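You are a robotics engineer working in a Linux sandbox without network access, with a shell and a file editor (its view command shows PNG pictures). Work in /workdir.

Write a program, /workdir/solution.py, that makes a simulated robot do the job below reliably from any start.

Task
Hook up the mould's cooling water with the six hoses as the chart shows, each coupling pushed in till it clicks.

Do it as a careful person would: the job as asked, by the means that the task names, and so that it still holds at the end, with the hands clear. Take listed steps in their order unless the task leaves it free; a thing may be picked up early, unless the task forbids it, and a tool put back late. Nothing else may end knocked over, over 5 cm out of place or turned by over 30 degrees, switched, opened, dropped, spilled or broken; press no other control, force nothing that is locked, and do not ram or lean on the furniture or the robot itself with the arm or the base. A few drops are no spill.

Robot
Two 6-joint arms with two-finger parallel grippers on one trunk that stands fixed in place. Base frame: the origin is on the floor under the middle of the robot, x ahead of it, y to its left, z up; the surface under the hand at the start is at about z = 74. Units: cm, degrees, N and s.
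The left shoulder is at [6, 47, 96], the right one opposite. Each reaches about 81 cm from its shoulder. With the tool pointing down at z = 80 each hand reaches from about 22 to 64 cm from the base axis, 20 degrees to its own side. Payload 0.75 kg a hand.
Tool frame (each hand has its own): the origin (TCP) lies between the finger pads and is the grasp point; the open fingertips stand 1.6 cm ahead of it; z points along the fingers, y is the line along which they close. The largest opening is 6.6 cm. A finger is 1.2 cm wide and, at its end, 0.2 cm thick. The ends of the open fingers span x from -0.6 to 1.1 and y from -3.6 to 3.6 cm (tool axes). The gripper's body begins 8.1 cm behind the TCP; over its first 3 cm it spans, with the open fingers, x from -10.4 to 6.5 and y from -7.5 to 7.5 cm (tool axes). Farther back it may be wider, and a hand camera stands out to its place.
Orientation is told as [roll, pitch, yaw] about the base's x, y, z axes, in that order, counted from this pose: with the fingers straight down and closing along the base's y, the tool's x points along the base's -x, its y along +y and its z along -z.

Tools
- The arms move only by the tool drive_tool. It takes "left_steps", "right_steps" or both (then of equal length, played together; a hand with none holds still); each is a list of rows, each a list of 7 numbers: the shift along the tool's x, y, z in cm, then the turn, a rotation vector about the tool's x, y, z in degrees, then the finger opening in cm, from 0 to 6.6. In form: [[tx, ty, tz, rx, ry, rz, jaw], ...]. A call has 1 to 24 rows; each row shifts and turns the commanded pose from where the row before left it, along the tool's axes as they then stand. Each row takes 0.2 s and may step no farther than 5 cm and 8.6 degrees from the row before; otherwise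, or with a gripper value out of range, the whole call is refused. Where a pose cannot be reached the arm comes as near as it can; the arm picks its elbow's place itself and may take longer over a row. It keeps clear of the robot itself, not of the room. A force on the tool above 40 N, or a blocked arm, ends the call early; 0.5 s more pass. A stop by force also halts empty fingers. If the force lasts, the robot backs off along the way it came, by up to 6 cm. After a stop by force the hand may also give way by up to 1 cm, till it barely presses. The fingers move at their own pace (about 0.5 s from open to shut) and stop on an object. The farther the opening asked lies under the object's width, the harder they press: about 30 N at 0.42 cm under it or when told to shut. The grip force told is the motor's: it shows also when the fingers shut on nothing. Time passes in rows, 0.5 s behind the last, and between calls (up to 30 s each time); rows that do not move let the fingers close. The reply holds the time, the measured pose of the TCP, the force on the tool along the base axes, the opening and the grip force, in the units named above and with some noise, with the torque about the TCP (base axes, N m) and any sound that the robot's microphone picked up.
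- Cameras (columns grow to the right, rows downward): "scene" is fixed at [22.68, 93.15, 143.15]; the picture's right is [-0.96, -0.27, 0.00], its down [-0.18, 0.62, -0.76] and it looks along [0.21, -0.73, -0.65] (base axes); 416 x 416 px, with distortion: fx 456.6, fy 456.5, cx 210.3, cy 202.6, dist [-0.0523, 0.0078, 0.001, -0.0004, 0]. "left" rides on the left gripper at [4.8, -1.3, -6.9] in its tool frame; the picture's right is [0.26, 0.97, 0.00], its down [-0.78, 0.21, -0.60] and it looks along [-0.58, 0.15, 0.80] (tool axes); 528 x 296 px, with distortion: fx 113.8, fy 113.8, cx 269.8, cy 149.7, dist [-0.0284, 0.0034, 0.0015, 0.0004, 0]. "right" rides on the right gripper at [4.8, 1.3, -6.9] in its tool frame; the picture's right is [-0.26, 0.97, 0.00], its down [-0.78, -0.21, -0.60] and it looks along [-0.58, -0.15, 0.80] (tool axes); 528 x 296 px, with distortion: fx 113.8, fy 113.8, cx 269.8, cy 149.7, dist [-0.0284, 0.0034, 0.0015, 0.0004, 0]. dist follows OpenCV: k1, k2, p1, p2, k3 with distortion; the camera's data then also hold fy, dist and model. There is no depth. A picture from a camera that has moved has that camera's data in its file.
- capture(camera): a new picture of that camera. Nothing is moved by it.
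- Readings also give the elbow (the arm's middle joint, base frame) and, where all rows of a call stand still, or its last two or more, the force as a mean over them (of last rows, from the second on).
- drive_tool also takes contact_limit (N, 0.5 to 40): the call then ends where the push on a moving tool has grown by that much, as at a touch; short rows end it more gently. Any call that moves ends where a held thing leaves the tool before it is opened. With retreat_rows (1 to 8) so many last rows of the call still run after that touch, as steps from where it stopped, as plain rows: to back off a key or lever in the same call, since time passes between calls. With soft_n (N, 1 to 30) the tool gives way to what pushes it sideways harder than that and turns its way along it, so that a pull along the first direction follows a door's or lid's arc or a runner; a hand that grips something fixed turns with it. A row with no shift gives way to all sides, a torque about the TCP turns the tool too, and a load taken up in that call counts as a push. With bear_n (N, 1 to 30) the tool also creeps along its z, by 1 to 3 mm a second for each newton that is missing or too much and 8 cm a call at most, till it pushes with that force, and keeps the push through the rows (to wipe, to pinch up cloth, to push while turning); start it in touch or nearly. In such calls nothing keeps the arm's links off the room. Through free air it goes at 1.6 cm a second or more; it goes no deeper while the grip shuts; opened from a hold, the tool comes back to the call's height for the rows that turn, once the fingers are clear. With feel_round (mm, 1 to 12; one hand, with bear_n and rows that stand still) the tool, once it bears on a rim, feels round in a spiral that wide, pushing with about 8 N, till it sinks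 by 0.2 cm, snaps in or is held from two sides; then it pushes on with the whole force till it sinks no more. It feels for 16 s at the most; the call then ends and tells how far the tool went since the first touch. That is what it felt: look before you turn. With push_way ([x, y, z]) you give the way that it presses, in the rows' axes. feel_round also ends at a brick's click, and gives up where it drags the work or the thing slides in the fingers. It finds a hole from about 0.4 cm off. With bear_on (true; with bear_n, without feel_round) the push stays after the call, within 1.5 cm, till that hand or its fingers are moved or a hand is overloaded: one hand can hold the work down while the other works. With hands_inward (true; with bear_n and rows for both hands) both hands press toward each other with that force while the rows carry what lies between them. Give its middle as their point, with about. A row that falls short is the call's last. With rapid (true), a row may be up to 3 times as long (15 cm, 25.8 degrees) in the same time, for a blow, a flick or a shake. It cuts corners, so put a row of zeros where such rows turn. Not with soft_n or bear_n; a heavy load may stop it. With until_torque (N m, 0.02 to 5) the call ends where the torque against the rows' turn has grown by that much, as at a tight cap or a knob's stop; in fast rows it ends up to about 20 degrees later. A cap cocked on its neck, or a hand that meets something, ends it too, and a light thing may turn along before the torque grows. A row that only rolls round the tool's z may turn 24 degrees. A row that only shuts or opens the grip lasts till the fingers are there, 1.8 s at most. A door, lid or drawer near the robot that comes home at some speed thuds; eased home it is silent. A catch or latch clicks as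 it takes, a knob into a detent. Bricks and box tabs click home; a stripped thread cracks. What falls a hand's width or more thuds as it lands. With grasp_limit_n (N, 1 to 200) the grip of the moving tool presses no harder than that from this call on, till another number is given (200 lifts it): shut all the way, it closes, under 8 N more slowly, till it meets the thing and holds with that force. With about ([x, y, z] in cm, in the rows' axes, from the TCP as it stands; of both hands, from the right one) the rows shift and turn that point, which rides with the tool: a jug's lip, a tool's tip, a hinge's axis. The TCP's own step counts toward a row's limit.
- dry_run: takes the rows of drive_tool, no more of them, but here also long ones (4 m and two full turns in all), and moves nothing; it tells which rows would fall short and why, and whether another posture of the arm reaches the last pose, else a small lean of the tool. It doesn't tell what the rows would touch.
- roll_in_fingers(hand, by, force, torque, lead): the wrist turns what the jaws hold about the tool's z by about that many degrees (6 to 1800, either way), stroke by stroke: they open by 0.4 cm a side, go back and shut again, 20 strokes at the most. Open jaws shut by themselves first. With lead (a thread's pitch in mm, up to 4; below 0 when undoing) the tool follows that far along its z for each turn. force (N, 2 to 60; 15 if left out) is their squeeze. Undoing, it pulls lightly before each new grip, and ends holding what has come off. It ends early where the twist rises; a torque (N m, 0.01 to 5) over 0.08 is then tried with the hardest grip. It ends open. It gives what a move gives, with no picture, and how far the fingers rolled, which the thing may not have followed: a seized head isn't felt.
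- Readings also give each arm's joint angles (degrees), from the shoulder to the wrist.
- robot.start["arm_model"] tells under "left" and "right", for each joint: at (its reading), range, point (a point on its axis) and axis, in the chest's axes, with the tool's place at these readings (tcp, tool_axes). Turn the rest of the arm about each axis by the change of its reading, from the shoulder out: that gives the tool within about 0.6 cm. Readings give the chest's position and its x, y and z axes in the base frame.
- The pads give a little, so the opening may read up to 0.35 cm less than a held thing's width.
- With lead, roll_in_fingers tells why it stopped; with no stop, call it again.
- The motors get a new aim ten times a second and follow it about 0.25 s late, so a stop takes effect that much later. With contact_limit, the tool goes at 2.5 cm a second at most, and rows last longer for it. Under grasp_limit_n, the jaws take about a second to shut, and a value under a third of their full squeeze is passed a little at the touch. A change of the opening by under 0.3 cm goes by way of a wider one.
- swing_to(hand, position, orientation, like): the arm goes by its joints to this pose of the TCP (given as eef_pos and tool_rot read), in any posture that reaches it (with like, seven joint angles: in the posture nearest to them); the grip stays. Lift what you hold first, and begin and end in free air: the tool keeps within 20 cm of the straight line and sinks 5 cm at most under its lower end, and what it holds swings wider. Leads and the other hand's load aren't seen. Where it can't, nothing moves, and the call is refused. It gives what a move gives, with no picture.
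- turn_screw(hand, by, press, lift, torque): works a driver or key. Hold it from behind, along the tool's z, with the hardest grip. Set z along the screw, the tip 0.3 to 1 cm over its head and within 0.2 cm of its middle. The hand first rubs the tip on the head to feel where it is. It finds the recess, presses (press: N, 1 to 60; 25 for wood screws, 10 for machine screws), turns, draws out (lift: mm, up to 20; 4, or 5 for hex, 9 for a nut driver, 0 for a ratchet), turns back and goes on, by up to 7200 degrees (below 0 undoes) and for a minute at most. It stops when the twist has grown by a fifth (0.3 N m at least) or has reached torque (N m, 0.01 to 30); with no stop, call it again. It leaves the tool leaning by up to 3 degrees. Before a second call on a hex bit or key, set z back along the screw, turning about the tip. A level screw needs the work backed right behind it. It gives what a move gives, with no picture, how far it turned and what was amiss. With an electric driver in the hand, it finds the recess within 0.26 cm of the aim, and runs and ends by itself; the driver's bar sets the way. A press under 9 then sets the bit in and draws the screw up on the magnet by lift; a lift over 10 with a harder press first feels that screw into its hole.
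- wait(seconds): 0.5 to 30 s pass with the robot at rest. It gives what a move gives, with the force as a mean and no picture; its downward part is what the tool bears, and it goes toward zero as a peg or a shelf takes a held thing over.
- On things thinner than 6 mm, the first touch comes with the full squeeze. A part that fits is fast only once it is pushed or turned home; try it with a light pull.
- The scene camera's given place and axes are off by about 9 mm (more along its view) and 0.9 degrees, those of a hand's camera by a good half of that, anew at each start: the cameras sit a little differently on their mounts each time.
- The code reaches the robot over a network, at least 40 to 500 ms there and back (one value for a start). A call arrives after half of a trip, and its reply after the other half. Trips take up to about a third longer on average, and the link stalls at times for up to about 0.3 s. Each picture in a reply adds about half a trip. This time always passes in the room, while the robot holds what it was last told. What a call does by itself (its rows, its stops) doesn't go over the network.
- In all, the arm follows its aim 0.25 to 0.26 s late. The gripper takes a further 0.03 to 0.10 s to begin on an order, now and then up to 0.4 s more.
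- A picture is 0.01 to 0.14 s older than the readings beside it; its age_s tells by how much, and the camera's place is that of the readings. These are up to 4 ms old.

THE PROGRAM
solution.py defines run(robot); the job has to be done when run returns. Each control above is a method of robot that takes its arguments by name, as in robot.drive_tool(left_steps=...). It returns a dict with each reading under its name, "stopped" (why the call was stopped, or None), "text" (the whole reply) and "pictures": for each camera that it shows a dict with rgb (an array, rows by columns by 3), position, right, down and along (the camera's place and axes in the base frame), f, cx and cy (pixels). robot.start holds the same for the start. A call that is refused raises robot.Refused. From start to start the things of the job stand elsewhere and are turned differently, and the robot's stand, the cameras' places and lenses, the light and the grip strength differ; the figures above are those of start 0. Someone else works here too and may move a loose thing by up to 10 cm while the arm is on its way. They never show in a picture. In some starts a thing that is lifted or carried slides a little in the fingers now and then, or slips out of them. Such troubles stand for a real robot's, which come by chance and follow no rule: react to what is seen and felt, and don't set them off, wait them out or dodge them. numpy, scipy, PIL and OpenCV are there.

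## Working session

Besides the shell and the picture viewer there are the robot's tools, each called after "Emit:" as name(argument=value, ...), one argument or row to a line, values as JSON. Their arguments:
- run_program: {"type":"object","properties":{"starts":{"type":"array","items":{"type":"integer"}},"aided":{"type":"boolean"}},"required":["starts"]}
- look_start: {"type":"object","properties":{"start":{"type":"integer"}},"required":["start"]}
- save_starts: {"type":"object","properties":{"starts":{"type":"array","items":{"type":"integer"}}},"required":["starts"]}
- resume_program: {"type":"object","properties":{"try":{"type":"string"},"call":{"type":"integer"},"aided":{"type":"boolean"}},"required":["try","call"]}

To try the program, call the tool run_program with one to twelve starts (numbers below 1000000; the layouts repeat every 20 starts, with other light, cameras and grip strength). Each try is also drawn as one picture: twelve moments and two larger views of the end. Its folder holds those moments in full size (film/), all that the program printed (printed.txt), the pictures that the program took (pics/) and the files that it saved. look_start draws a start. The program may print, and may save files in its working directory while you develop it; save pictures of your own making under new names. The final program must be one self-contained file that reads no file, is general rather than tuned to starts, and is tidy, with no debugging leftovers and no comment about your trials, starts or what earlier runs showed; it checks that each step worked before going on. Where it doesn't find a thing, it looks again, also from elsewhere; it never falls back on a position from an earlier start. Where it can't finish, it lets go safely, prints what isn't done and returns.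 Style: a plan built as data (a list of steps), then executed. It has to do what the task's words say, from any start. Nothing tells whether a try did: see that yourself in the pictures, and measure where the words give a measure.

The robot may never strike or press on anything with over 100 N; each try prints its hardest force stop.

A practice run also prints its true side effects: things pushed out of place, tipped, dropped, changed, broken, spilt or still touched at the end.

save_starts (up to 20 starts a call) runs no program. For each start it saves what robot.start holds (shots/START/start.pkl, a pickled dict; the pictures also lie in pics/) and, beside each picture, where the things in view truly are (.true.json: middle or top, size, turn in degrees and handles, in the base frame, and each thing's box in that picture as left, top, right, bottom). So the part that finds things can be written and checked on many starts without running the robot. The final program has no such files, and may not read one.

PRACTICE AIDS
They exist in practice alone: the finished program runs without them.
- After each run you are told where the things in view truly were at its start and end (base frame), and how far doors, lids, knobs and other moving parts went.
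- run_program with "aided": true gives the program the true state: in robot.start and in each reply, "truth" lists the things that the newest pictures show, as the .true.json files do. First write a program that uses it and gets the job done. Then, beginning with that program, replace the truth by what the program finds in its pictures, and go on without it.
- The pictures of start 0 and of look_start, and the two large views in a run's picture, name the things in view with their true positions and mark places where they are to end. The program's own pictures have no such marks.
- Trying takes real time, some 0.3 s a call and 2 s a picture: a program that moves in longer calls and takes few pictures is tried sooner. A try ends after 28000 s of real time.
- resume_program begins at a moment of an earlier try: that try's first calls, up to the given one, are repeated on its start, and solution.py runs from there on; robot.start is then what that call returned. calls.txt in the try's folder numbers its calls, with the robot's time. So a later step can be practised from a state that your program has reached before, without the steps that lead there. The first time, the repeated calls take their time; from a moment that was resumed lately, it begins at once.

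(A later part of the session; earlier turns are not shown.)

```bash
cd /workdir; cat src/f_job.py
```

```text
# ---------------------------------------------------------------- planning

# The gripper's body and cameras, as points in the tool's axes.
BODY = np.vstack([grid((-3, 3), (-7.5, -4, 0, 4, 7.5), [-8.1]),
                  grid((-10.4, -7), (-2.5, 2.5), [-8.1]),
                  grid([6.5], (-3, 0, 3), [-8.1]), grid([4.8], (-3, 0, 3), [-6.4])])
BETWEEN_FINGERS = grid((-0.8, 1.2), [0], (-1, -2, -3, -4))
GRASP_JAW = 2.5
PITCHES = (-20, -5, 5, 10, 15, 20, 25, 30, 35)
ROLLS = (-28, -20, -12, -6, 0, 6, 12, 20, 28)
# The cost of having to lay a coupling down and take it anew.
SECOND_GRASP = 4.5


def ports_of(names):
    return tuple(PORTS.index(name) for name in names)


def cheapest(options):
    return min(options, key=lambda option: option[0])


def hand_along(axis, pitch, roll=0):
    """The tool's axes over a direction, its fingers leaning ahead by pitch, rolled about it."""
    return frame_along(axis) @ euler('XY', [roll, -pitch]) @ FINGERS_DOWN


def hand_for(held, axis, roll=0):
    """The tool's axes that point a held coupling along a direction."""
    side = unit(np.cross(np.cross(held.axis, [0, 1, 0]), held.axis))
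    return frame_along(axis) @ euler('x', roll) @ [held.axis, side, np.cross(held.axis, side)]


def overreach(arm, p, R):
    return 0.05 * max(arm.stretch(p, R) - 55, 0) ** 2 + 10 * max(arm.stretch(p, R) - 59, 0)


def gap_to(coupling, points, back=-3.0):
    """The least distance of the points from a coupling."""
    along = np.clip((points - coupling.centre) @ coupling.axis, back, 1.6)
    return norm(points - coupling.centre - np.outer(along, coupling.axis)).min() - 0.9


def grasp_place(coupling, R, spot, under):
    """Where the tool takes a coupling, the lower finger's tip so far under its axis."""
    tips = np.vstack([finger_corners(GRASP_JAW, sign)[:4] for sign in (-1, 1)])
    up = frame_along(coupling.axis)[:, 2]
    below = -((tips - [0.3, 0, 0]) @ R.T @ up).min()
    depth = (below - under) / -(R[:, 2] @ up)
    return coupling.centre + spot * coupling.axis - R @ [0.3, 0, depth]


def grasp_pose(coupling, pitch, roll=0, spot=SLEEVE):
    """The fingers go deeper where they are rolled, or where they take a thin or raised part."""
    R = hand_along(coupling.axis, pitch, roll)
    raised = np.clip((coupling.centre + spot * coupling.axis)[2] - LYING_Z - 0.3, 0, 0.3)
    under = 0.75 + max(raised, 0.3 * (spot <= FERRULE)) + 0.012 * abs(roll)
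    return grasp_place(coupling, R, spot, under), R


class Bench:
    """What is known of the blocks and the couplings, and where there is room among them."""

    def __init__(self, blocks):
        self.mouths, self.axes = port_poses(blocks)
        self.middle = self.mouths[4:8, 1].mean()
        self.lanes = [self._lane(mouth, axis) for mouth, axis in zip(self.mouths, self.axes)]
        self.loose = []
        self.begun, self.plugged = set(), set()

    def _lane(self, mouth, axis):
        """The way into a port: along its axis, or aslant past a block that stands out beside it."""
        ways = [euler('z', angle) @ axis for angle in sorted(range(-21, 22, 3), key=abs)]
        return max(ways, key=lambda way: min(
            self.block_gap(mouth - np.outer(np.arange(3, 9, 0.3), way)), 1.9))

    def seated(self, port):
        """A coupling as it sits in a port."""
        return Coupling(PORT_COLOURS[port], self.mouths[port] - (TIP - SEATED) * self.axes[port],
                        self.axes[port], port=port)

    def half_plugged(self, colour):
        """The ports that hold one end of a hose of this colour whose other end is loose."""
        taken = [self.plugged & set(ports_of(hose)) for half in CHART for hose in half]
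        return [port for ports in taken for port in ports
                if len(ports) == 1 and PORT_COLOURS[port] == colour]

    def is_port(self, view, coupling):
        """Whether what shows as a coupling is an empty port, or sits in one for good."""
        return any(in_line(view, coupling, self.seated(port), 1.3)
                   and (port in self.plugged or coupling.axis @ self.axes[port] < 0.8)
                   and ((coupling.colour == 'red') == (colour == 'red') or coupling.found < 0.55)
                   for port, colour in enumerate(PORT_COLOURS))

    def take_stock(self, view, around, within):
        """The loose couplings in a view; they replace what was known of that place."""
        seen = [coupling for coupling in find_couplings(view, HOSE_LENGTH, around, within)
                if not self.is_port(view, coupling)]
        self.loose = seen + [old for old in self.loose
                             if norm(old.centre[:2] - around[:2]) > 0.6 * within
                             and all(norm(old.centre - new.centre) > 3 for new in seen)]
        return seen

    def block_gap(self, points):
        """The least distance of the points from the blocks and from the core's guide pins."""
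        gaps = []
        for first, (_, offsets), rim in zip((0, 4, 8), BLOCKS, BLOCK_RIMS):
            x, y, z = ((points - self.mouths[first]) @ frame_along(self.axes[first])).T
            aside = np.maximum(y, -y - offsets[-1]) - rim
            gaps.append(np.max([-x, x - 13, aside, z - 3.8], axis=0))
        gaps.append(np.max([1 - x, x - 12, aside + 1, z - 7], axis=0))
        return np.min(gaps)

    def crowding(self, p, R, jaw, others=()):
        """A cost for the hand being too near the blocks, the bench and other couplings."""
        fingers = np.vstack([finger_corners(jaw, sign) for sign in (-1, 1)]).reshape(2, 4, 4, 3)
        fingers = np.linspace(fingers[:, :-1], fingers[:, 1:], 4).reshape(-1, 3)
        points = p + np.vstack([BODY, fingers, BETWEEN_FINGERS]) @ R.T
        body = points[:len(BODY)]
        gap = min(body[:, 2].min() - TABLE_Z - 1.5, self.block_gap(body),
                  np.maximum(body[:, 0] - 18, body[:, 2] - 85).min())
        return (12 * max(0.4 - gap, 0) + 12 * max(0.4 - self.block_gap(points[len(BODY):]), 0)
                + sum(8 * max(0.1 - gap_to(seated, points, -2), 0)
                      + 5 * max(-0.3 - gap_to(seated, points, -8), 0)
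                      for seated in map(self.seated, self.plugged))
                + sum(0.5 * max(-gap_to(other, points), 0) for other in others))

    def entry_place(self, held, R, mouth, port, depth):
        """Where the tool is when the held coupling's tip is so deep in the port."""
        aslant = 2 * np.clip(depth + 0.4, -1.4, 0) * (self.lanes[port] - self.axes[port])
        return mouth + depth * self.axes[port] + aslant - R @ (held.centre + TIP * held.axis)

    def plan_entry(self, arm, held, port):
        """The cost of plugging a coupling so held into the port, and the tool's axes for it."""
        options, best = [], (np.inf,)
        for roll in range(-42, 43, 6):
            R = hand_for(held, unit(3 * self.axes[port] + self.lanes[port]), roll)
            home, before = (self.entry_place(held, R, self.mouths[port], port, depth)
                            for depth in (SEATED, -0.3))
            options.append(((roll / 25) ** 2 + overreach(arm, home, R), home, before, R))
        for cost, home, before, R in sorted(options, key=lambda option: option[0]):
            if cost < best[0]:
                cost += 0.6 * (self.crowding(home, R, 2.2) + self.crowding(before, R, 1.7))
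                best = cheapest([best, (cost, R)])
        return best

    def entry_costs(self, arms, port):
        """The cost of plugging into a port for each hold: arm, pitch of its fingers, and spot."""
        coupling = self.seated(port)
        return {(arm, pitch, spot): np.inf if spot <= FERRULE else self.plan_entry(
                    arm, coupling.seen_from(*grasp_pose(coupling, pitch, 0, spot)), port)[0]
                for arm, pitch, spot in itertools.product(arms, PITCHES, SPOTS)}

    def plan_grasp(self, coupling, holds, spots=SPOTS):
        """The best way to take a coupling: cost, arm, and pitch, roll and spot. holds tells what
        each hold will cost later on; at worst the coupling is laid down and taken anew."""
        others = [c for c in self.loose if 1.2 < norm(c.centre - coupling.centre) < 12]
        options, best, least = [], (np.inf,), min(holds.values())
        for (arm, pitch, spot), later in holds.items():
            cost = (((pitch - 14) / 20) ** 2 + spots[spot] + min(later - least, SECOND_GRASP)
                    + 0.003 * norm(coupling.centre - arm.read_p))
            stiff = 20 if spot > FERRULE else 12
            options += [(cost + abs(roll) / 40 + (roll / stiff) ** 2, arm, (pitch, roll, spot))
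                        for roll in ROLLS]
        for cost, arm, grasp in sorted(options, key=lambda option: option[0]):
            if cost < best[0]:
                p, R = grasp_pose(coupling, *grasp)
                cost += overreach(arm, p, R)
                cost += self.crowding(p, R, GRASP_JAW, others) if cost < best[0] else 0
                cost += arm.strain(p, R) if cost < best[0] else 0
                best = cheapest([best, (cost, arm, grasp)])
        return best

    def front(self, ports):
        """The middle of the loop that a hose between these ports makes."""
        return np.mean([self.mouths[port] - 10 * self.axes[port] for port in ports], axis=0)

    def in_the_way(self, place, ports, margin=3):
        """Whether a coupling at this place hinders the hose between these ports."""
        axes = frame_along(unit(self.axes[list(ports)].sum(0)))
        left, right = (place - self.mouths[sorted(ports)]) @ axes
        depth = HOSE_LENGTH[PORT_COLOURS[ports[0]]] / 2 + 3
        return max(left[1], -right[1], -(left[0] + right[0]) / 2 - depth) < margin

    def free_place(self, arm, coupling, ports, goal):
        """Where to lay a hose, near the goal but out of the way of the one for these ports: the
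        cost and the place for this end of it."""
        others = [c for c in self.loose if c is not coupling and c is not coupling.mate]
        others += map(self.seated, self.plugged)
        R, options = hand_along(heading(0), 15), []
        for x, aside in grid(np.arange(24 + HOSE_LENGTH[coupling.colour] / 2, 58, 3),
                             np.arange(-48, 49, 2)):
            ends = [x, self.middle + aside, LYING_Z] + np.outer((0, 1), (-3, 10 * coupling.side, 0))
            legs = (ends[:, None] + np.outer((3, 0, -3), heading(0))).reshape(-1, 3)
            cost = (overreach(arm, ends[0], R) + 0.08 * norm(ends.mean(0) - goal)
                    + sum(max(3.5 - gap_to(other, legs, -12), 0) for other in others)
                    + 3 * max(4 - self.block_gap(legs), 0)
                    + 3 * max(abs(ends[1, 1] - self.middle) - 50, 0)
                    + 12 * any(ports and self.in_the_way(end, ports, 5) for end in ends))
            options.append((cost, ends[0]))
        return cheapest(options)

    def elbow_room(self, place, taken):
        """How far a place lies from the lines of the taken ports; 6 cm are enough."""
        return min([abs(np.cross(self.axes[port], place - self.mouths[port])[2])
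                    for port in taken] + [6])

    def room(self, port, other, taken):
        """How much room there will be to grip a hose's second end, for the other port, once the
        first is in this one and the taken ports are plugged."""
        before, aside = LANDING[PORT_COLOURS[port]] * np.array([1, np.sign(port - other)])
        end = self.mouths[port] + frame_along(self.axes[port]) @ [-before, aside, 0]
        ahead = (self.mouths[other] - end) @ self.axes[other]
        return min(self.elbow_room(end, taken), 5) + 0.6 * min(ahead - 3.2, 0)

    def open_spot(self, port, taken):
        """A place before a port where a coupling lies clear of the taken ones."""
        places = self.mouths[port] + grid([-8], sorted(np.arange(-4, 4.1, 0.5), key=abs),
                                          [0]) @ frame_along(self.axes[port]).T
        return max(places, key=lambda place: self.elbow_room(place, taken))

    def landing_detour(self, port, other):
        """Where beside its port a hose's first end comes down, so that the second one, which
        hangs from it, comes to lie clear of the plugged couplings."""
        if not {other - 1, other + 1} & self.plugged:
            return np.zeros(3)
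        side = np.cross(UP, self.axes[port]) * np.sign(port - other)
        aside = (self.open_spot(other, self.plugged | {port}) - self.mouths[port]) @ side
        return (side * np.clip(1.35 * (aside - LANDING[PORT_COLOURS[port]][1] - 1), -7.5, 5)
                + 2 * self.axes[port])


# ---------------------------------------------------------------- the job

TRIES = 7
# Poses of the left hand (x, y, z, pitch) from which the hoses and the ports show; mirrored for
# the right one. Each further list is used only if the ports have not all been found.
SURVEYS = [[(35, 38, 100, 4), (31, 12, 100, 4), (40, 6, 93, 36), (45, 12, 89, 50),
            (44, 26, 90, 46)],
           [(40, 34, 92, 40), (48, 20, 90, 48), (36, 16, 91, 45), (48, 2, 90, 48)],
           [(48, 40, 90, 48), (34, 28, 93, 40), (42, 18, 88, 54), (38, 0, 91, 45)]]


def rise(arm, jaw, *poses):
    """Take the empty hand up out of the work, and on through these poses."""
    p, R = arm.pose()
    if p[2] < 86:
        back = p - 3 * R[:, 2]
        arm.move((back, R), (np.r_[back[:2], max(back[2], 88)], R))
    arm.jaw = jaw
    if arm.move(*poses) and poses[-1][0][2] > 90:
        arm.check_aim()


def park(arm):
    p = np.array([28, 47 * arm.sign, 105])
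    if norm(arm.pose()[0] - p) > 4:
        rise(arm, OPEN, (p, hand_along(heading(0), 0)))


def let_go(arm):
    if arm.jaw < GRASP_JAW:
        arm.grip(arm.jaw)
        arm.grip(GRASP_JAW)


def carry(arm, held, height, goal_p, goal_R, detour):
    """Lift a coupling, nose up so that its hose does not lever it in the fingers, and bring it to
    a pose, coming down beside that by the detour. If its hose catches, put it back."""
    p, R = arm.pose()
    back = p + 3 * unit(UP - R[:, 2]) - 1.5 * unit((R @ held.axis) * [1, 1, 0])
    nose_up = euler('y', -min(1.5 * (height - PORT_Z), 28))
    high = [(arm.within_reach(np.r_[place[:2], max(height, back[2] + 3)], axes @ nose_up),
             axes @ nose_up) for place, axes in ((back, R), (goal_p + detour, goal_R))]
    low = [detour + 6 * UP] * int(detour.any()) + [2.2 * UP, 0 * UP]
    if arm.move((back, R), *high, *[(goal_p + step, goal_R) for step in low]):
        return True
    if arm.width > 0.5:
        arm.move((np.r_[back[:2], min(arm.pose()[0][2], 88)], R), (back, R))
    let_go(arm)
    return False


class Insertion:
    """Plugs in the coupling that an arm holds in front of its port."""

    # Forces with which it is pushed, each with a wiggle to the left and up.
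    PUSHES = [(7, 0, 0), (14, 0, 0), (19, 0, 0), (23, 0, 0), (25, 0, 0.25), (26, 0, -0.2),
              (26, 0.2, 0), (27, -0.2, 0)]

    def __init__(self, bench, arm, held, port):
        self.bench, self.arm, self.held, self.port = bench, arm, held, port
< truncated lines 293-483 >
...    self.bench = Bench(result[0])
        for arm, offset, own in zip(self.arms, result[1], views):
            arm.offset = offset
            note('hand', arm.mount_error, np.degrees(offset))  #DEV
            for view in map(arm.correct, own[:2]):
                self.bench.take_stock(view, view.p + [17, 0, 0], 26)
        note('blocks', result[0] * [1, 1, 57.3])  #DEV
        return True

    def look_from(self, p, R):
        """A picture from about this pose, taken with the nearer hand."""
        arm = min(self.arms, key=lambda arm: norm(p[:2] - arm.shoulder[:2])
                  + 0.2 * norm(p[:2] - arm.pose()[0][:2]))
        self.take_turn(arm)
        rise(arm, OPEN, (arm.within_reach(p, R), R))
        return arm.look()

    def look_over(self, place, limit):
        """The loose couplings around a place, paired where the doubt stays under the limit."""
        p = np.array([np.clip(place[0] - 11, 27, 52), place[1], 98])
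        view = self.look_from(p, hand_along(heading(0), np.clip(1.6 * (place[0] - p[0]), 2, 18)))
        seen = self.bench.take_stock(view, place, 22)
        for colour in {coupling.colour for coupling in seen}:
            find_mates(view, [c for c in seen if c.colour == colour]
                       + list(map(self.bench.seated, self.bench.half_plugged(colour))), limit)
        return seen

    def look_closely(self, arm, coupling, within):
        """Find a coupling again in a new picture. The result is that, and the coupling or None."""
        view = arm.look()
        seen = find_couplings(view, [coupling.colour],
                              view.on_level(coupling.centre - view.p, LYING_Z), 8)
        refitted = [c for c in [fit_coupling([view], coupling)] if c.found > 0.45]

        def change(new):
            return (norm(np.cross(new.centre - coupling.centre, unit(new.centre - view.p)))
                    + 3 * norm((new.axis - coupling.axis)[:2]))

        def alike(couplings):
            return [c for c in couplings if change(c) < within and not self.bench.is_port(view, c)]
        return view, min(alike(seen) or alike(refitted), key=change, default=None)

    def find_end(self, ports, shunned):
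        """The next coupling to plug for this pair of ports, and its port; or None."""
        bench, places = self.bench, [self.bench.front(ports)]
        side = np.sign(places[0][1] - bench.middle)
        known = sorted((c.centre for c in bench.loose if c.colour == PORT_COLOURS[ports[0]]),
                       key=lambda centre: -side * centre[1])[:2]
        if known and not bench.plugged & set(ports):
            places = [np.mean([c for c in known if norm(c - known[0]) < 25], axis=0) - [4, 0, 0]]
        places += [places[0] + shift for shift in ([0, 7, 0], [0, -7, 0], [8, 0, 0])]
        places += [np.array([46, bench.middle + y * side, 0]) for y in (45, 25, 5, -15, -35, -50)]
        for looks, place in enumerate(places):
            seen = self.look_over(place, 14 + 4 * min(looks, 3))
            choices = [(cost + 1.5 * sum(norm(c.centre - at) < 1.5 for at in shunned), c, port)
                       for cost, c, port in self.weigh_ends(seen, ports, looks)]
            note('choices', [(round(k, 1), c, port) for k, c, port in choices])  #DEV
            if choices:
                return cheapest(choices)[1:]
        return None

    def weigh_ends(self, seen, ports, looks):
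        """Yield the couplings that may go into one of the ports next: cost, coupling, port."""
        bench = self.bench
        free = [port for port in ports if port not in bench.plugged]
        side = np.sign(bench.front(ports)[1] - bench.middle)
        for coupling in (c for c in seen if c.colour == PORT_COLOURS[ports[0]]):
            mate, distance = coupling.mate, norm(coupling.centre - bench.front(ports))
            begun = [port for port in free if self.hangs_in(coupling, port)]
            if begun:
                yield -99, coupling, begun[0]
            elif mate and mate.port is not None:
                if mate.port in ports:
                    yield 0, coupling, free[0]
            elif len(free) == 1:
                if not mate and looks > 1 and distance < 0.7 * HOSE_LENGTH[coupling.colour]:
                    yield distance, coupling, free[0]
            elif mate:
                port = max(ports) if coupling.side > 0 else min(ports)
                grasp = min(bench.plan_grasp(coupling, bench.entry_costs(self.arms, port))[0], 6)
                yield (grasp / 2 - 0.15 * side * (coupling.centre[1] + mate.centre[1])
                       - bench.room(port, sum(ports) - port, bench.plugged)
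                       + 0.4 * (port != ports[0]) + 3 * (1 - coupling.found)), coupling, port
            elif looks > 1:
                yield 30 - 0.3 * side * coupling.centre[1], coupling, ports[0]

    def hangs_in(self, coupling, port):
        """Whether a coupling is one that was left in this port."""
        off = (coupling.centre - self.bench.seated(port).centre) * [1, 1, 0.6]
        return port in self.bench.begun and norm(off) < 1.6

    # ---- handling

    def pick(self, coupling, holds):
        """Grip a coupling. The result is the arm and the coupling in its tool's axes, or None."""
        bench = self.bench
        cost, arm, grasp = bench.plan_grasp(coupling, holds)
        note('grasp', cost, arm.side, *grasp)  #DEV
        self.take_turn(arm)
        level = Coupling(coupling.colour, coupling.centre, unit(coupling.axis * [1, 1, 0.3]))
        p, R = grasp_pose(level, *grasp[:2])
        p = p + [0, 0, 7] - 2 * level.axis
        while bench.crowding(p - UP, R, 5) > 0:
            p = p + UP
        p = arm.within_reach(p, R, 58.5)
        rise(arm, 4.5, (np.r_[p[:2], max(p[2] + 1, 89)], R), (p, R))
        view, coupling = self.look_closely(arm, coupling, 3.5)
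        note('hover', coupling, true=coupling)  #DEV
        if coupling is None:
            return None
        cost, _, grasp = bench.plan_grasp(
            coupling, {hold: later for hold, later in holds.items() if arm in hold},
            spot_costs(view, coupling))
        note('grasp', cost, *grasp[:2], 'spot', grasp[2])  #DEV
        p, R = grasp_pose(coupling, *grasp)
        if bench.crowding(p, R, GRASP_JAW) > 10:
            return None
        away = unit(UP - R[:, 2])
        arm.jaw = GRASP_JAW
        arm.move((p + 4.5 * away, R), (p + 2.6 * away, R))
        _, coupling = self.look_closely(arm, coupling, 1.5)
        note('near', coupling, true=coupling)  #DEV
        if coupling is None:
            return None
        if abs(coupling.axis[2]) < 0.1:
            coupling.axis = unit(coupling.axis * [1, 1, 0])
        p, R = grasp_pose(coupling, *grasp)
        arm.move((p + 1.7 * away, R))
        if abs((arm.pose()[0] - p - 1.7 * away) @ R[:, 1]) > 0.2:
            arm.move((p + 1.4 * away, R))
        arm.move((p, R), touch=True)
        note('down', (arm.pose()[0] - p) @ frame_along(coupling.axis), arm.force)  #DEV
        if not arm.grip(0):
            arm.grip(0)
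        note('width', arm.width, arm.force, LOG[-1][5][arm.side + '_grip_force'] if LOG[-1][0] == 'move' else '')  #DEV
        if not 0.5 < arm.width < 2.0:
            arm.grip(GRASP_JAW)
            return None
        return arm, coupling.seen_from(*arm.pose())

    def lay_out(self, coupling, ports, goal):
        """Lift a hose by one end and lay it down near the goal, clear of these ports."""
        places = {arm: self.bench.free_place(arm, coupling, ports, goal) for arm in self.arms}
        note('=== park', 'P', coupling, list(places.values()), job=self)  #DEV
        picked = self.pick(coupling, {hold: places[hold[0]][0]
                                      for hold in itertools.product(self.arms, PITCHES, SPOTS)})
        if not picked:
            return False
        arm, held = picked
        R, place = hand_for(held, heading(0)), places[arm][1]
        p = place - R @ held.centre
        p[2] = max(p[2], LYING_Z + 1) + 1.2
        if not carry(arm, held, LYING_Z + 0.6 * HOSE_LENGTH[held.colour] + 7, p, R, np.zeros(3)):
            return False
        arm.grip(GRASP_JAW)
        self.bench.loose = [c for c in self.bench.loose if c not in (coupling, coupling.mate)]
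        self.look_over(place + [-3, 5 * coupling.side, 0], 0)
        return True

    def plug(self, coupling, port, other):
        """Take a coupling to a port and plug it in; its hose is to lead to the other port."""
        bench = self.bench
        note('=== plug', port, coupling, job=self)  #DEV
        holds = bench.entry_costs(self.arms, port)
        picked = self.pick(coupling, holds)
        if not picked:
            return False
        arm, held = picked
        insertion = Insertion(bench, arm, held, port)
        if port in bench.begun and norm(insertion.tip() - [DETENT, 0, 0]) < 1.5:
            insertion.mouth = insertion.mouth + frame_along(insertion.axis) @ (
                insertion.tip() - [DETENT, 0, 0])
            arm.clicked = False
            return insertion.push_home()
        R = bench.plan_entry(arm, held, port)[1]
        p = bench.entry_place(held, R, bench.mouths[port], port, -4.5) + arm.peep(R)
        p = arm.within_reach(p, R, 59)
        if other in bench.plugged:
            height, detour = PORT_Z + min(3 + 0.3 * norm(p - arm.pose()[0]), 9), np.zeros(3)
        else:
            detour = bench.landing_detour(port, other)
            height = LYING_Z + 0.6 * HOSE_LENGTH[held.colour] + (7 if detour.any() else 3)
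        return (carry(arm, held, height, p, R, detour)
                and insertion.run(min(holds.values()) + SECOND_GRASP))

    # ---- the steps of the plan

    def make_room(self, *names):
        """Move other hoses out of the place that the one between these ports will take."""
        bench, ports, shunned = self.bench, ports_of(names), []
        front, colour = bench.front(ports), PORT_COLOURS[ports[0]]
        anyhow = dict.fromkeys(itertools.product(self.arms, PITCHES, SPOTS), 0)
        while len(shunned) < TRIES and not bench.plugged & set(ports):
            there = [c for c in self.look_over(front - [3, 0, 0], 18) if c.found > 0.5
                     and bench.in_the_way(c.centre, ports) and bench.block_gap(c.centre) > 0.3]
            beyond = [c for c in bench.loose if not bench.in_the_way(c.centre, ports)
                      and (c.centre[1] - front[1]) * (front[1] - bench.middle) > 0]
            spare = sum(c.colour == colour for c in there + beyond) > 2
            strays = [end for c in there if c.colour != colour or spare
                      if (c.mate.port is None if c.mate else not bench.half_plugged(c.colour))
                      for end in (c, c.mate) if end]
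            if not strays:
                break
            stray = min(strays, key=lambda c: bench.plan_grasp(c, anyhow)[0] - 4 * c.found
                        + 2 * sum(norm(c.centre - at) < 1.5 for at in shunned))
            alike = [c.centre[1] for c in bench.loose + list(map(bench.seated, bench.plugged))
                     if c.colour == stray.colour and c not in (stray, stray.mate)]
            side = (bench.middle - front[1] if stray.colour == colour
                    else stray.centre[1] - np.mean(alike or [bench.middle]))
            shunned.append(stray.centre)
            self.lay_out(stray, ports, np.array([46, bench.middle + 34 * np.sign(side), LYING_Z]))

    def connect(self, *names):
        """Plug one hose into these two ports."""
        bench, ports, shunned, untwisted = self.bench, ports_of(names), [], 0
        while not bench.plugged >= set(ports) and len(shunned) < TRIES:
            choice = self.find_end(ports, shunned)
            if not choice:
                break
            coupling, port = choice
            if (coupling.twisted() and untwisted < 2
                    and not set(ports) & (bench.begun | bench.plugged)):
                untwisted += 1
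                if not self.lay_out(coupling, (), bench.front(ports)):
                    shunned.append(coupling.centre)
            elif self.plug(coupling, port, sum(ports) - port):
                bench.plugged.add(port)
                bench.loose = [c for c in bench.loose if c not in (coupling, coupling.mate)]
            else:
                note('FAILED', port)  #DEV
                shunned.append(coupling.centre)

    def inspect(self):
        """Look at all the ports; one that shows empty has to be plugged again."""
        bench = self.bench
        for first in (8, 4, 0):
            axis = bench.axes[first]
            view = self.look_from(bench.mouths[first:first + 4].mean(0) - 11 * axis + 12.5 * UP,
                                  hand_along(axis, 42))
            for _, place in find_rings(view):
                off = norm(np.cross(bench.mouths - view.p, unit(place - view.p)))
                if off.min() < 1.2:
                    note('EMPTY', off.argmin())  #DEV
                    bench.plugged.discard(off.argmin())

    def clear_hands(self):
        for arm in sorted(self.arms, key=lambda arm: arm.pose()[0][2]):
            let_go(arm)
            park(arm)


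def make_plan(bench):
    """The steps of the job. The half with less lying before it goes first. Its red hose lies inside
    its blue one; of the two, that one goes second whose loose end will have more room."""
    def clutter(half):
        return sum(bench.in_the_way(c.centre, ports_of(half[0])) * (1 + (c.colour == 'blue'))
                   for c in bench.loose)

    def room(second, first):
        return max(bench.room(*ports_of(names), ports_of(first))
                   for names in (second, second[::-1]))

    hoses = []
    for blue, red, black in sorted(CHART, key=clutter):
        hoses += [blue, red] if room(red, blue) + 0.5 > room(blue, red) else [red, blue]
    hoses += [black for _, _, black in sorted(CHART, key=clutter)[::-1]]
    return [(action, *names) for names in hoses for action in ('make_room', 'connect')
            ] + [('inspect',)]


def run(robot):
    job = Job(robot)
    plan = make_plan(job.bench) if resumed(job) or job.survey() else []  #DEV plan = make_plan(job.bench) if job.survey() else []
    note('plan', plan[1::2])  #DEV
    plugged = job.bench.plugged if plan else set()
    for action, *details in (plan * 2)[:STEPS]:  #DEV for action, *details in plan * 2:
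        try:
            getattr(job, action)(*details)
        except (robot.Refused, ArithmeticError, ValueError) as error:
            print('Step', action, *details, 'broke off:', error)
            import traceback; note('EXCEPTION', traceback.format_exc())  #DEV
            job.clear_hands()
        if action == 'inspect' and len(plugged) == len(PORTS):
            break
    job.clear_hands()
    save_log(job)  #DEV
    missing = [name for port, name in enumerate(PORTS) if port not in plugged]
    print('Not connected: ' + ', '.join(missing) if missing else 'All six hoses are connected.')
```

```bash
cd /workdir; sed -n 290,486p src/f_job.py
```

```text
    def __init__(self, bench, arm, held, port):
        self.bench, self.arm, self.held, self.port = bench, arm, held, port
        self.mouth, self.axis = bench.mouths[port], bench.axes[port]
        self.R = arm.pose()[1]

    def place(self, depth):
        return self.bench.entry_place(self.held, self.R, self.mouth, self.port, depth)

    def tip(self):
        """Where the coupling's tip is: its depth in the port, to the left and up."""
        p, R = self.arm.pose()
        tip = p + R @ (self.held.centre + TIP * self.held.axis)
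        return (tip - self.mouth) @ frame_along(self.axis)

    def sight(self):
        """Measure the coupling and the port's mouth in one picture. Tell whether each was found."""
        view, (p, R) = self.arm.look(), self.arm.pose()
        held = find_held(view, p, R, self.held.colour)
        centre, axes = p + R @ held.centre, frame_along(R @ held.axis)
        body = Coupling(held.colour, centre, axes[:, 0])  #DEV
        note('held', held.centre, np.degrees(np.arcsin(held.axis[1:])), held.found, body, true=body)  #DEV
        if held.found < 0.45:
            return False, False
        self.held = held
        view.hide(centre + coupling_outline('red', (view.p - centre) @ axes)[0] @ axes.T)
        due = self.bench.mouths[self.port]
        fits = [fit_port([view], held.colour, self.mouth + frame_along(self.axis) @ shift,
                         self.axis, (2, 1, 1, 0.1, 0.5, 0.5))
                for shift in grid([0], (0, -0.5, 0.5), (0, -0.5, 0.5))]
        place, found = max(fits, key=lambda fit: fit[1])
        # Its size, the block's face and its height each tell how far along its ray the port is.
        ray = place - view.p
        places = [place, view.on_level(ray, PORT_Z),
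                  view.p + ray * ((due - view.p) @ self.axis) / (ray @ self.axis)]
        note('port', np.array(places)[:, 2] - PORT_Z, found, np.mean(places, 0))  #DEV
        if found > 0.5:
            self.mouth = np.mean(places, axis=0)
        return True, found > 0.5

    def aim(self, most):
        """Bring the coupling right before the port and measure both there. False if they do not
        show, or if plugging it as it is held would cost more than the most."""
        if self.arm.width < 1.45 or not self.sight()[0]:
            return False
        cost, self.R = self.bench.plan_entry(self.arm, self.held, self.port)
        note('entry', cost, most)  #DEV
        if cost > most:
            return False
        p = self.place(-2.8) + self.arm.peep(self.R)
        self.arm.move((p - self.bench.lanes[self.port], self.R), (p, self.R))
        return all(self.sight())

    def lead_in(self):
        """Lead the tip into the port's mouth. False if something is in the way."""
        for depth in (-1.8, -1.2, -0.8, -0.55, -0.35):
            done = self.arm.move((self.place(depth), self.R))
            note('lead', self.tip(), self.arm.force, tip=self.arm)  #DEV
            if not done or self.tip()[0] < depth - 0.9:
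                return False
            if depth > -1 and norm(self.tip()[1:]) < 0.07:
                break
        self.arm.move((self.place(-0.2), self.R), touch=True)
        note('enter', self.tip(), self.arm.force, tip=self.arm)  #DEV
        self.arm.move((self.place(0.5), self.R), touch=True)
        note('enter', self.tip(), self.arm.force, tip=self.arm)  #DEV
        return True

    def push(self):
        """Push harder and harder along the port's axis, till the coupling clicks or the fingers
        slide along it. False if its tip has missed the hole."""
        arm, axes, drift, stops = self.arm, frame_along(self.axis), np.zeros(3), 0
        slid = 1.85 if arm.width > 1.4 else 2.8
        self.R = turn(np.cross(self.R @ self.held.axis, self.axis + 0.01 * UP)) @ self.R
        for force, left, up in self.PUSHES:
            aim = np.array([0, left, up + 0.003 * force])
            for share in (1, 0.7):
                stops += not arm.press(self.place(self.tip()[0] + 0.2) + axes @ (aim - drift),
                                       self.R, share * force * self.axis)
                note('push', force, self.tip(), arm.force, arm.clicked, tip=arm)  #DEV
                if not arm.clicked:
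                    break
            drift += (self.tip() - aim) * [0, 0.4, 0.4] * (left == up == 0)
            least = np.interp(force, (7, 14, 19, 23), (-0.3, 0.25, 0.5, 0.6))
            if arm.clicked or stops > 2 or not least < self.tip()[0] < slid:
                break
        return arm.clicked or self.tip()[0] > 0.6

    def regrip(self):
        """Grip the coupling that hangs in the port behind its sleeve."""
        arm = self.arm
        hanging = Coupling(self.held.colour, self.mouth - (TIP - DETENT) * self.axis,
                           unit(self.axis + 0.04 * UP))
        arm.move((grasp_place(hanging, self.R, FERRULE - 1, 0.75), self.R), touch=True)
        seen = fit_coupling([arm.look()], hanging, (0.3, 0.2, 0.1, 0.1, 2, 2))
        note('hanging', hanging, seen, true=seen)  #DEV
        if seen.found < 0.3:
            return False
        p = grasp_place(seen, self.R, FERRULE, 1.2)
        arm.move((p - 0.5 * self.axis, self.R))
        arm.move((p, self.R), touch=True)
        arm.grip(0)
        note('regrip', arm.force, arm.pose()[0] - p, tip=arm)  #DEV
        held = seen.seen_from(*arm.pose())
        self.held = Coupling(held.colour, held.centre * [1, 0, 1], unit(held.axis * [1, 0, 1]))
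        return arm.width > 0.7

    def holds(self):
        """Whether the coupling stays in the port under a light pull."""
        depth = self.tip()[0]
        for pull in (0.5, 1.2):
            self.arm.press(self.place(depth - pull), self.R, -6 * pull * self.axis)
        note('PULL', self.tip()[0] - depth, self.arm.force, tip=self.arm)  #DEV
        return self.arm.width > 0.7 and self.tip()[0] > depth - 0.9

    def push_home(self):
        """Let go of the coupling in the port. Till it has clicked, take it again and push against
        the back of its sleeve; if that does not help, take it out."""
        arm = self.arm
        self.bench.begun.add(self.port)
        for attempt in range(4):
            let_go(arm)
            if not arm.clicked and self.regrip():
                self.push()
                arm.grip(0)
                if attempt and not arm.clicked:
                    arm.clicked = self.holds()
                    if not arm.clicked:
                        self.draw_back()
                        return self.give_up()
        let_go(arm)
        note('released', arm.force, tip=arm)  #DEV
        return arm.clicked

    def draw_back(self):
        self.bench.begun.discard(self.port)
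        self.arm.move((self.place(-1), self.R),
                      (self.place(-4.5) + self.arm.peep(self.R), self.R), touch=True)

    def give_up(self):
        """Lay the coupling down in front of the port."""
        arm, (p, R) = self.arm, self.arm.pose()
        if arm.width > 0.5:
            low = min((p + R @ (self.held.centre + s * self.held.axis))[2] for s in (-1, 1))
            drop = np.clip(low - LYING_Z - 0.7, 0, p[2] - TABLE_Z - 2.4)
            spot = self.bench.open_spot(self.port, self.bench.plugged) - self.axis
            p = arm.within_reach(np.r_[(spot - R @ self.held.centre)[:2], p[2]], R)
            arm.move((p, R), (p - drop * UP, R), touch=True)
        arm.grip(GRASP_JAW)
        return False

    def run(self, most):
        """True once it has clicked; each new try aims a little differently."""
        for nudge in ([0, 0, 0.03], [-0.2, 0, 0.14], [-0.1, 0, -0.12]):
            if not self.aim(most):
                break
            self.mouth = self.mouth + frame_along(self.axis) @ nudge
            self.arm.clicked = False
            if self.lead_in() and self.push():
                return self.push_home()
            self.draw_back()
        return self.give_up()


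class Job:
    def __init__(self, robot):
        self.arms = [Arm(robot, 'left'), Arm(robot, 'right')]
        self.bench = None

    def take_turn(self, arm):
        for other in self.arms:
            if other is not arm:
                park(other)

    # ---- looking

    def survey(self):
        """Find the ports, the couplings and the errors of the hands and their cameras."""
        views, sights, result = [[], []], [], None
        for poses in SURVEYS:
            for hand, arm in enumerate(self.arms):
                self.take_turn(arm)
                for x, y, z, pitch in poses:
                    arm.move((np.array([x, y * arm.sign, z]), hand_along(heading(0), pitch)))
                    views[hand].append(arm.look())
                arm.mount_error = find_mount_error(views[hand])
                sights += [(hand, arm.correct(view), find_rings(view))
                           for view, pose in zip(views[hand][-len(poses):], poses) if pose[3] > 20]
            result = adjust_survey(self.arms, sights)
            if result:
                break
        if not result:
            return False
        self.bench = Bench(result[0])
        for arm, offset, own in zip(self.arms, result[1], views):
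            arm.offset = offset
            note('hand', arm.mount_error, np.degrees(offset))  #DEV
```

```bash
cd /workdir; cat src/d_coupling.py src/z_dev.py
```

```text
# ---------------------------------------------------------------- couplings and hoses

@dataclass(eq=False)
class Coupling:
    """mate is the coupling at the other end of its hose; side is 1 if that hose curls round to
    its left, -1 if to its right; port is the one it sits in."""
    colour: str
    centre: np.ndarray
    axis: np.ndarray
    found: float = 1.0
    mate: object = None
    side: int = 1
    port: object = None

    def twisted(self):
        """Whether its hose stands on edge, both ends side by side, instead of lying flat."""
        return (bool(self.mate) and norm(self.mate.centre - self.centre) < 4.5
                and self.axis @ self.mate.axis > 0.88)

    def seen_from(self, p, R):
        """The same coupling in the axes of a tool with this pose."""
        return Coupling(self.colour, (self.centre - p) @ R, self.axis @ R, self.found)


# Spots on and beside a coupling (along it, aside, toward the eye) and how much each counts.
BRASS_SPOTS = np.array([(1.2, 0, 0.9, 0.1), (1.2, 0.5, 0.7, 0.08), (1.2, -0.5, 0.7, 0.08),
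                        (2.5, 0, 0.35, 0.1), (2.7, 1.1, 0, -0.05), (2.7, -1.1, 0, -0.05),
                        (4.2, 0, 0, -0.05), (0.1, 0, 0.85, -0.1)])
COLOUR_SPOTS = np.array(
    [(s, y, z, 0.055) for s in (-1.4, -0.5, 0.3) for y, z in ((-0.5, 0.7), (0, 0.85), (0.5, 0.7))]
    + [(-3.6, 0, 0.45, 0.08), (-4.3, 0, 0.45, 0.065), (-2.3, 0, 0.58, -0.13),
       (-2.6, 0, 0.58, -0.13)]
    + [(s, y * sign, 0, -0.035) for s, y in ((-0.3, 1.3), (-1.3, 1.3), (-3, 1), (-4, 0.95))
       for sign in (-1, 1)])


def likeness(view, colour, centres, axes):
    """How much the picture looks like a coupling at each of these poses, up to 1."""
    side = unit(np.cross(view.p - centres, axes))
    frames = np.stack([axes, side, np.cross(axes, side)], 1)
    score = 0
    for name, spots in (('brass', BRASS_SPOTS), (colour, COLOUR_SPOTS)):
        image = view.share[name] * view.free
        score = score + view.sample(image, centres[:, None] + spots[:, :3] @ frames) @ spots[:, 3]
    return score


def part_hit(eye, points):
    """The part of a coupling that the ray from the eye through each point meets first, or -1."""
    start, end, radius = np.array([part[:3] for part in PARTS]).T
    start[0] -= 3
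    ray = points - eye + 1e-9
    a, b = (ray[:, 1:] ** 2).sum(1)[:, None], (ray[:, 1:] @ eye[1:])[:, None]
    root = np.sqrt(np.maximum(b * b - a * (eye[1:] @ eye[1:] - radius ** 2), 0))
    ends = np.stack([(start - eye[0]) / ray[:, :1], (end - eye[0]) / ray[:, :1]])
    enter = np.maximum((-b - root) / a, ends.min(0))
    hit = enter < np.minimum((-b + root) / a, ends.max(0))
    return np.where(hit.any(1), np.where(hit, enter, np.inf).argmin(1), -1)


def coupling_outline(colour, eye):
    """The borders of a coupling's coloured and brass parts as they show from the eye."""
    toward = np.arctan2(eye[2], eye[1])
    rows = []
    for start, end, radius, _ in PARTS:
        rim = np.arccos(min(radius / norm(eye[1:]), 1))
        rows += [(s, radius, toward + a, 1) for s in np.arange(start + 0.15, end - 0.1, 0.25)
                 for a in (-rim, rim)]
        rows += [(s, radius, toward + a, 0) for s in (start, end)
                 for a in np.linspace(0, 2 * np.pi, int(radius * 40), endpoint=False)]
    s, radius, angle, straight = np.array(rows).T
    points = np.c_[s, radius * np.cos(angle), radius * np.sin(angle)]
    tangents = np.c_[straight, (straight - 1) * np.sin(angle), (1 - straight) * np.cos(angle)]
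    normals = unit(np.cross(tangents, points - eye))
    tints = np.array([TINT.get(colour if part[3] == 'colour' else part[3], (0, 0, 0))
                      for part in PARTS] + [(0, 0, 0)])
    change = [tints[part_hit(eye, points - gap * normals)]
              - tints[part_hit(eye, points + gap * normals)] for gap in (0.004, 0.15)]
    keep = change[0].any(1) & (change[0] == change[1]).all(1)
    return points[keep], normals[keep], change[0][keep]


def fit_coupling(views, coupling, spread=(1, 1, 1, 0.1, 15, 15), R=None):
    R = frame_along(coupling.axis) if R is None else R
    p, R, found = fit_outline(views, lambda eye: coupling_outline(coupling.colour, eye),
                              coupling.centre, R, spread)
    return Coupling(coupling.colour, p, R[:, 0], found)


def find_couplings(view, colours, around, within):
    """The couplings of these colours near a place, found from their brass collars."""
    rows, columns = np.nonzero(view.share['brass'] * view.free > 0.3)
    seeds = view.on_level(view.ray(np.c_[columns, rows]), LYING_Z + 0.8)
    seeds = np.unique(np.round(seeds[norm(seeds[:, :2] - around[:2]) < within] / 0.4), axis=0) * 0.4
    if not len(seeds):
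        return []
    rays = unit(seeds[::len(seeds) // 450 + 1] - view.p)

    def poses(rays, height, yaw, rise):
        axes = heading(yaw, rise)
        facing = unit(np.cross(axes, np.cross(axes, rays)))
        return view.on_level(rays, LYING_Z + 0.8 + height) - 1.2 * axes - 0.9 * facing, axes

    coarse = grid(range(len(rays)), (0, 4.5), np.radians(np.arange(0, 360, 12)))
    seed = coarse[:, 0].astype(int)
    centres, axes = poses(rays[seed], coarse[:, 1], coarse[:, 2], 0)
    fine = grid((0, 1.5, 3.3, 5.5, 8), np.radians(np.arange(-18, 19, 6)),
                np.radians((-35, -15, 0, 15, 35, 55)))
    guesses = []
    for colour in colours:
        score = likeness(view, colour, centres, axes)
        while score.max() > 0.38:
            best = score.argmax()
            ray = rays[seed[best]]
            score[norm(rays[seed] - ray) * norm(centres[best] - view.p) < 1.2] = 0
            tries = poses(ray, fine[:, 0], coarse[best, 2] + fine[:, 1], fine[:, 2])
            fit = likeness(view, colour, *tries) - 0.008 * fine[:, 0] - 0.08 * abs(fine[:, 2])
            guesses.append((fit.max(), colour, tries[0][fit.argmax()], tries[1][fit.argmax()]))
    couplings = []
    for score, colour, centre, axis in sorted(guesses, key=lambda guess: -guess[0]):
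        new = fit_coupling([view], Coupling(colour, centre, axis))
        score = max(score, likeness(view, colour, new.centre[None], new.axis[None])[0])
        new.like = score  #DEV
        if new.found + score > 0.95 and not any(in_line(view, new, old) for old in couplings):
            couplings.append(new)
    return couplings


def in_line(view, one, other, within=1.1):
    """Whether the collars of two couplings show at the same place in the view."""
    first, second = (c.centre + 1.2 * c.axis - view.p for c in (one, other))
    return norm(np.cross(first, unit(second))) < within


def follow_hose(view, start, ends):
    """Follow the hose from a coupling. For each of the ends: how badly the picture agrees with
    a hose that leads there, and by how much that hose turns to the left on its way."""
    def tail(coupling):
        near, far = view.on_level(coupling.centre - np.outer([3.6, 4.6], coupling.axis) - view.p,
                                  LYING_Z)
        return near, np.arctan2(*(far - near)[1::-1])

    image = np.where(view.free > 0, np.minimum(1.3 * view.share[start.colour], 1), 0.7)
    image = image.astype(np.float32)
    stride, length = 0.8, HOSE_LENGTH[start.colour] - 1.2
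    bends = np.array([-0.45, -0.3, -0.2, -0.11, -0.04, 0, 0.04, 0.11, 0.2, 0.3, 0.45])
    place, first_yaw = tail(start)
    places, yaws, costs = place[None], np.array([first_yaw]), np.zeros(1)
    goals = [tail(end) for end in ends]
    best = [(np.inf, 0.0)] * len(ends)
    for gone in np.arange(stride, 1.3 * length, stride):
        yaws = (yaws[:, None] + bends).ravel()
        places = np.repeat(places, len(bends), axis=0) + stride * heading(yaws)
        costs = (costs[:, None] + 4 * bends ** 2).ravel() + 1 - view.sample(image, places)
        for i, (goal, yaw) in enumerate(goals):
            total = (costs + 3 * norm(places - goal) ** 2 + 8 * (1 + np.cos(yaws - yaw))
                     + ((gone / length - 1) / 0.12) ** 2)
            best[i] = min(best[i], (total.min(), yaws[total.argmin()] - first_yaw))
        order = costs.argsort()
        cells = np.round(np.c_[places[:, :2] / 0.25, yaws / 0.08]) @ [1e6, 1e3, 1]
        keep = order[np.sort(np.unique(cells[order], return_index=True)[1])[:700]]
        places, yaws, costs = places[keep], yaws[keep], costs[keep]
    return best


def pair_up(doubt, ends, limit):
    """The pairing of the ends with the least doubt in all: that doubt, and each end's mate."""
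    if not ends:
        return 0, {}
    total, mates = pair_up(doubt, ends[1:], limit)
    best = total + limit / 2, mates
    for other in ends[1:]:
        if doubt[ends[0], other] < limit:
            total, mates = pair_up(doubt, tuple(end for end in ends[1:] if end != other), limit)
            if total + doubt[ends[0], other] < best[0]:
                best = total + doubt[ends[0], other], {**mates, ends[0]: other, other: ends[0]}
    return best


def find_mates(view, ends, limit):
    """Tell couplings of one colour which of them share a hose."""
    links = np.array([follow_hose(view, end, ends) for end in ends])
    centres = np.array([end.centre for end in ends])
    by_distance = 15 + 0.5 * abs(norm(centres - centres[:, None]) - 9) + 0.03 * links[..., 0]
    doubt = np.min([links[..., 0], links[..., 0].T, by_distance], axis=0)
    note('doubt', ends, doubt, links[..., 1])  #DEV
    for index, mate in pair_up(doubt, tuple(range(len(ends))), limit)[1].items():
        ends[index].mate, ends[index].side = ends[mate], -1 if links[index, mate, 1] > 0 else 1


def find_held(view, tool_p, tool_R, colour):
    """The coupling between the fingers, in the tool's axes."""
    tries = grid(np.arange(-3.3, 1.7, 0.15), np.arange(0.3, 1.9, 0.15),
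                 np.radians(np.arange(-40, 55, 5)))
    axes = np.c_[-np.cos(tries[:, 2]), 0 * tries[:, 2], np.sin(tries[:, 2])]
    centres = np.outer(tries[:, 1], UP) + [0.3, 0, 0] - tries[:, :1] * axes
    centres, axes = tool_p + centres @ tool_R.T, axes @ tool_R.T
    view = copy.copy(view)
    view.free = np.ones_like(view.free)
    score = likeness(view, colour, centres, axes)
    fits = []
    for _ in range(4):
        best = score.argmax()
        R = np.c_[axes[best], tool_R[:, 1], np.cross(axes[best], tool_R[:, 1])]
        fits.append(fit_coupling([view], Coupling(colour, centres[best], axes[best]),
                                 (0.6, 0.1, 0.6, 0.1, 15, 2), R))
        score[(abs(tries - tries[best]) < (0.35, 0.35, 0.2)).all(1)] = -1
    return max(fits, key=lambda fit: fit.found).seen_from(tool_p, tool_R)


def spot_costs(view, coupling):
    """What speaks against each spot for the fingers: hoses that lie beside it or cross over it."""
    def covered(colours, *spread):
        points = grid(SPOTS, (-1, 1), *spread)
        local = np.c_[points[:, 0] + points[:, 2], points[:, 1] * points[:, 3], points[:, 4]]
        things = np.max([view.share[colour] for colour in colours], axis=0) * view.free
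        seen = view.sample(things, coupling.centre + local @ frame_along(coupling.axis).T)
        return (seen > 0.6).reshape(len(SPOTS), 2, -1).mean(2)

    beside = covered(HOSE_LENGTH, (-0.5, 0, 0.5), (1.35, 1.7), (0.3, 0.8))
    over = covered({'blue', 'red'} - {coupling.colour}, np.arange(-0.8, 1.7, 0.4), (0.2, 0.8), [0.8])
    costs = 16 * beside.min(1) + 3 * beside.sum(1) + 6 * over.sum(1)
    return {spot: SPOTS[spot] + cost for spot, cost in zip(SPOTS, costs)}




import os, pickle, sys, time
np.set_printoptions(precision=2, suppress=True, linewidth=250)
LOG, LAST, STEPS = [], {'t': 0, 'calls': 0, 'T0': time.time()}, 99
Coupling.__repr__ = lambda c: '%s(%.2f %.2f %.2f y%.0f r%.0f f%.2f)' % (c.colour[2], *c.centre, np.degrees(np.arctan2(c.axis[1], c.axis[0])), np.degrees(np.arcsin(c.axis[2])), c.found)
def _near(p):
    T = [t for t in LAST.get('truth') or [] if t['name'] == 'hose coupling']
    if not T: return None
    t = min(T, key=lambda t: norm(np.array(t['centre']) - p))
    return Coupling('true', np.array(t['centre']), heading(np.radians(t['yaw'] + 90), np.radians(t.get('tilt', 90) - 90)))
def note(*a, true=None, tip=None, job=None):
    s = ' '.join(f'{x:.2f}' if isinstance(x, float) else str(x).replace('\n', '') for x in a).replace('np.float64', '')
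    if true is not None and _near(true.centre): s += f' TRUE {_near(true.centre)}'
    if tip is not None and _near(tip.pose()[0]):
        c = _near(tip.pose()[0]); s += f' w{tip.width} TIP {c.centre + 3 * c.axis} ' + ' '.join(str(c).split()[3:5])
    LOG.append(('note', s))
    if job: LOG.append(('state', LAST['t'], _state(job))); save_log(job)
    if 'quiet' in LAST: print(s)
    else:
        with open('notes.txt', 'a') as f: print(f"{LAST['t']:.0f} c{LAST['calls']} p{sum(l[0] == 'pic' for l in LOG) - 1} {s}", file=f)
def _state(job):
    b = job.bench
    return dict(mouths=b.mouths, axes=b.axes, plugged=set(b.plugged), loose=[(c.colour, c.centre, c.axis, c.found) for c in b.loose],
                arms=[{k: copy.deepcopy(v) for k, v in vars(a).items() if k != 'robot'} for a in job.arms], calls=LAST['calls']) if b else None
def _bench(st):
    b = Bench(np.c_[st['mouths'][::4, :2], np.arctan2(st['axes'][::4, 1], st['axes'][::4, 0])])
    b.plugged, b.begun, b.loose = set(st['plugged']), set(st['plugged']), [Coupling(*c) for c in st['loose']]
    return b
def log_move(arm, before, aims, reply):
    LAST.update(t=reply['t'], truth=reply.get('truth'), calls=LAST['calls'] + 1)
    LOG.append(('move', arm.side, np.array(aims), before, arm.q, reply, sys._getframe(2).f_code.co_name))
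    ex = [l for l in reply['text'].split('\n') if l and not l.startswith(('t:', 'left', 'right', 'chest', 'stops so', 'heard: snap'))]
    if ex or reply['stopped']: note('EXTRA', reply['stopped'], ex)
def log_picture(arm, picture):
    LAST['calls'] += 1
    LOG.append(('pic', arm.side, picture, (arm.read_p, arm.read_R, arm.q, arm.width), (arm.offset, arm.mount_error), LAST.get('truth'), sys._getframe(2).f_code.co_name))
def save_log(job):
    with open('log.pkl', 'wb') as f: pickle.dump((LOG, _state(job), time.time() - LAST['T0']), f)
def resumed(job):
    t = job.arms[0].robot.start['t']
    if t < 1: return False
    L = pickle.load(open('/workdir/runs/' + open('/workdir/resume.txt').read().strip() + '/log.pkl', 'rb'))[0]
    st = min((l for l in L if l[0] == 'state'), key=lambda l: abs(l[1] - t))[2]
    job.bench = _bench(st)
    for a, d in zip(job.arms, st['arms']): vars(a).update(d)
    LAST['calls'] = st['calls']
    return True
```

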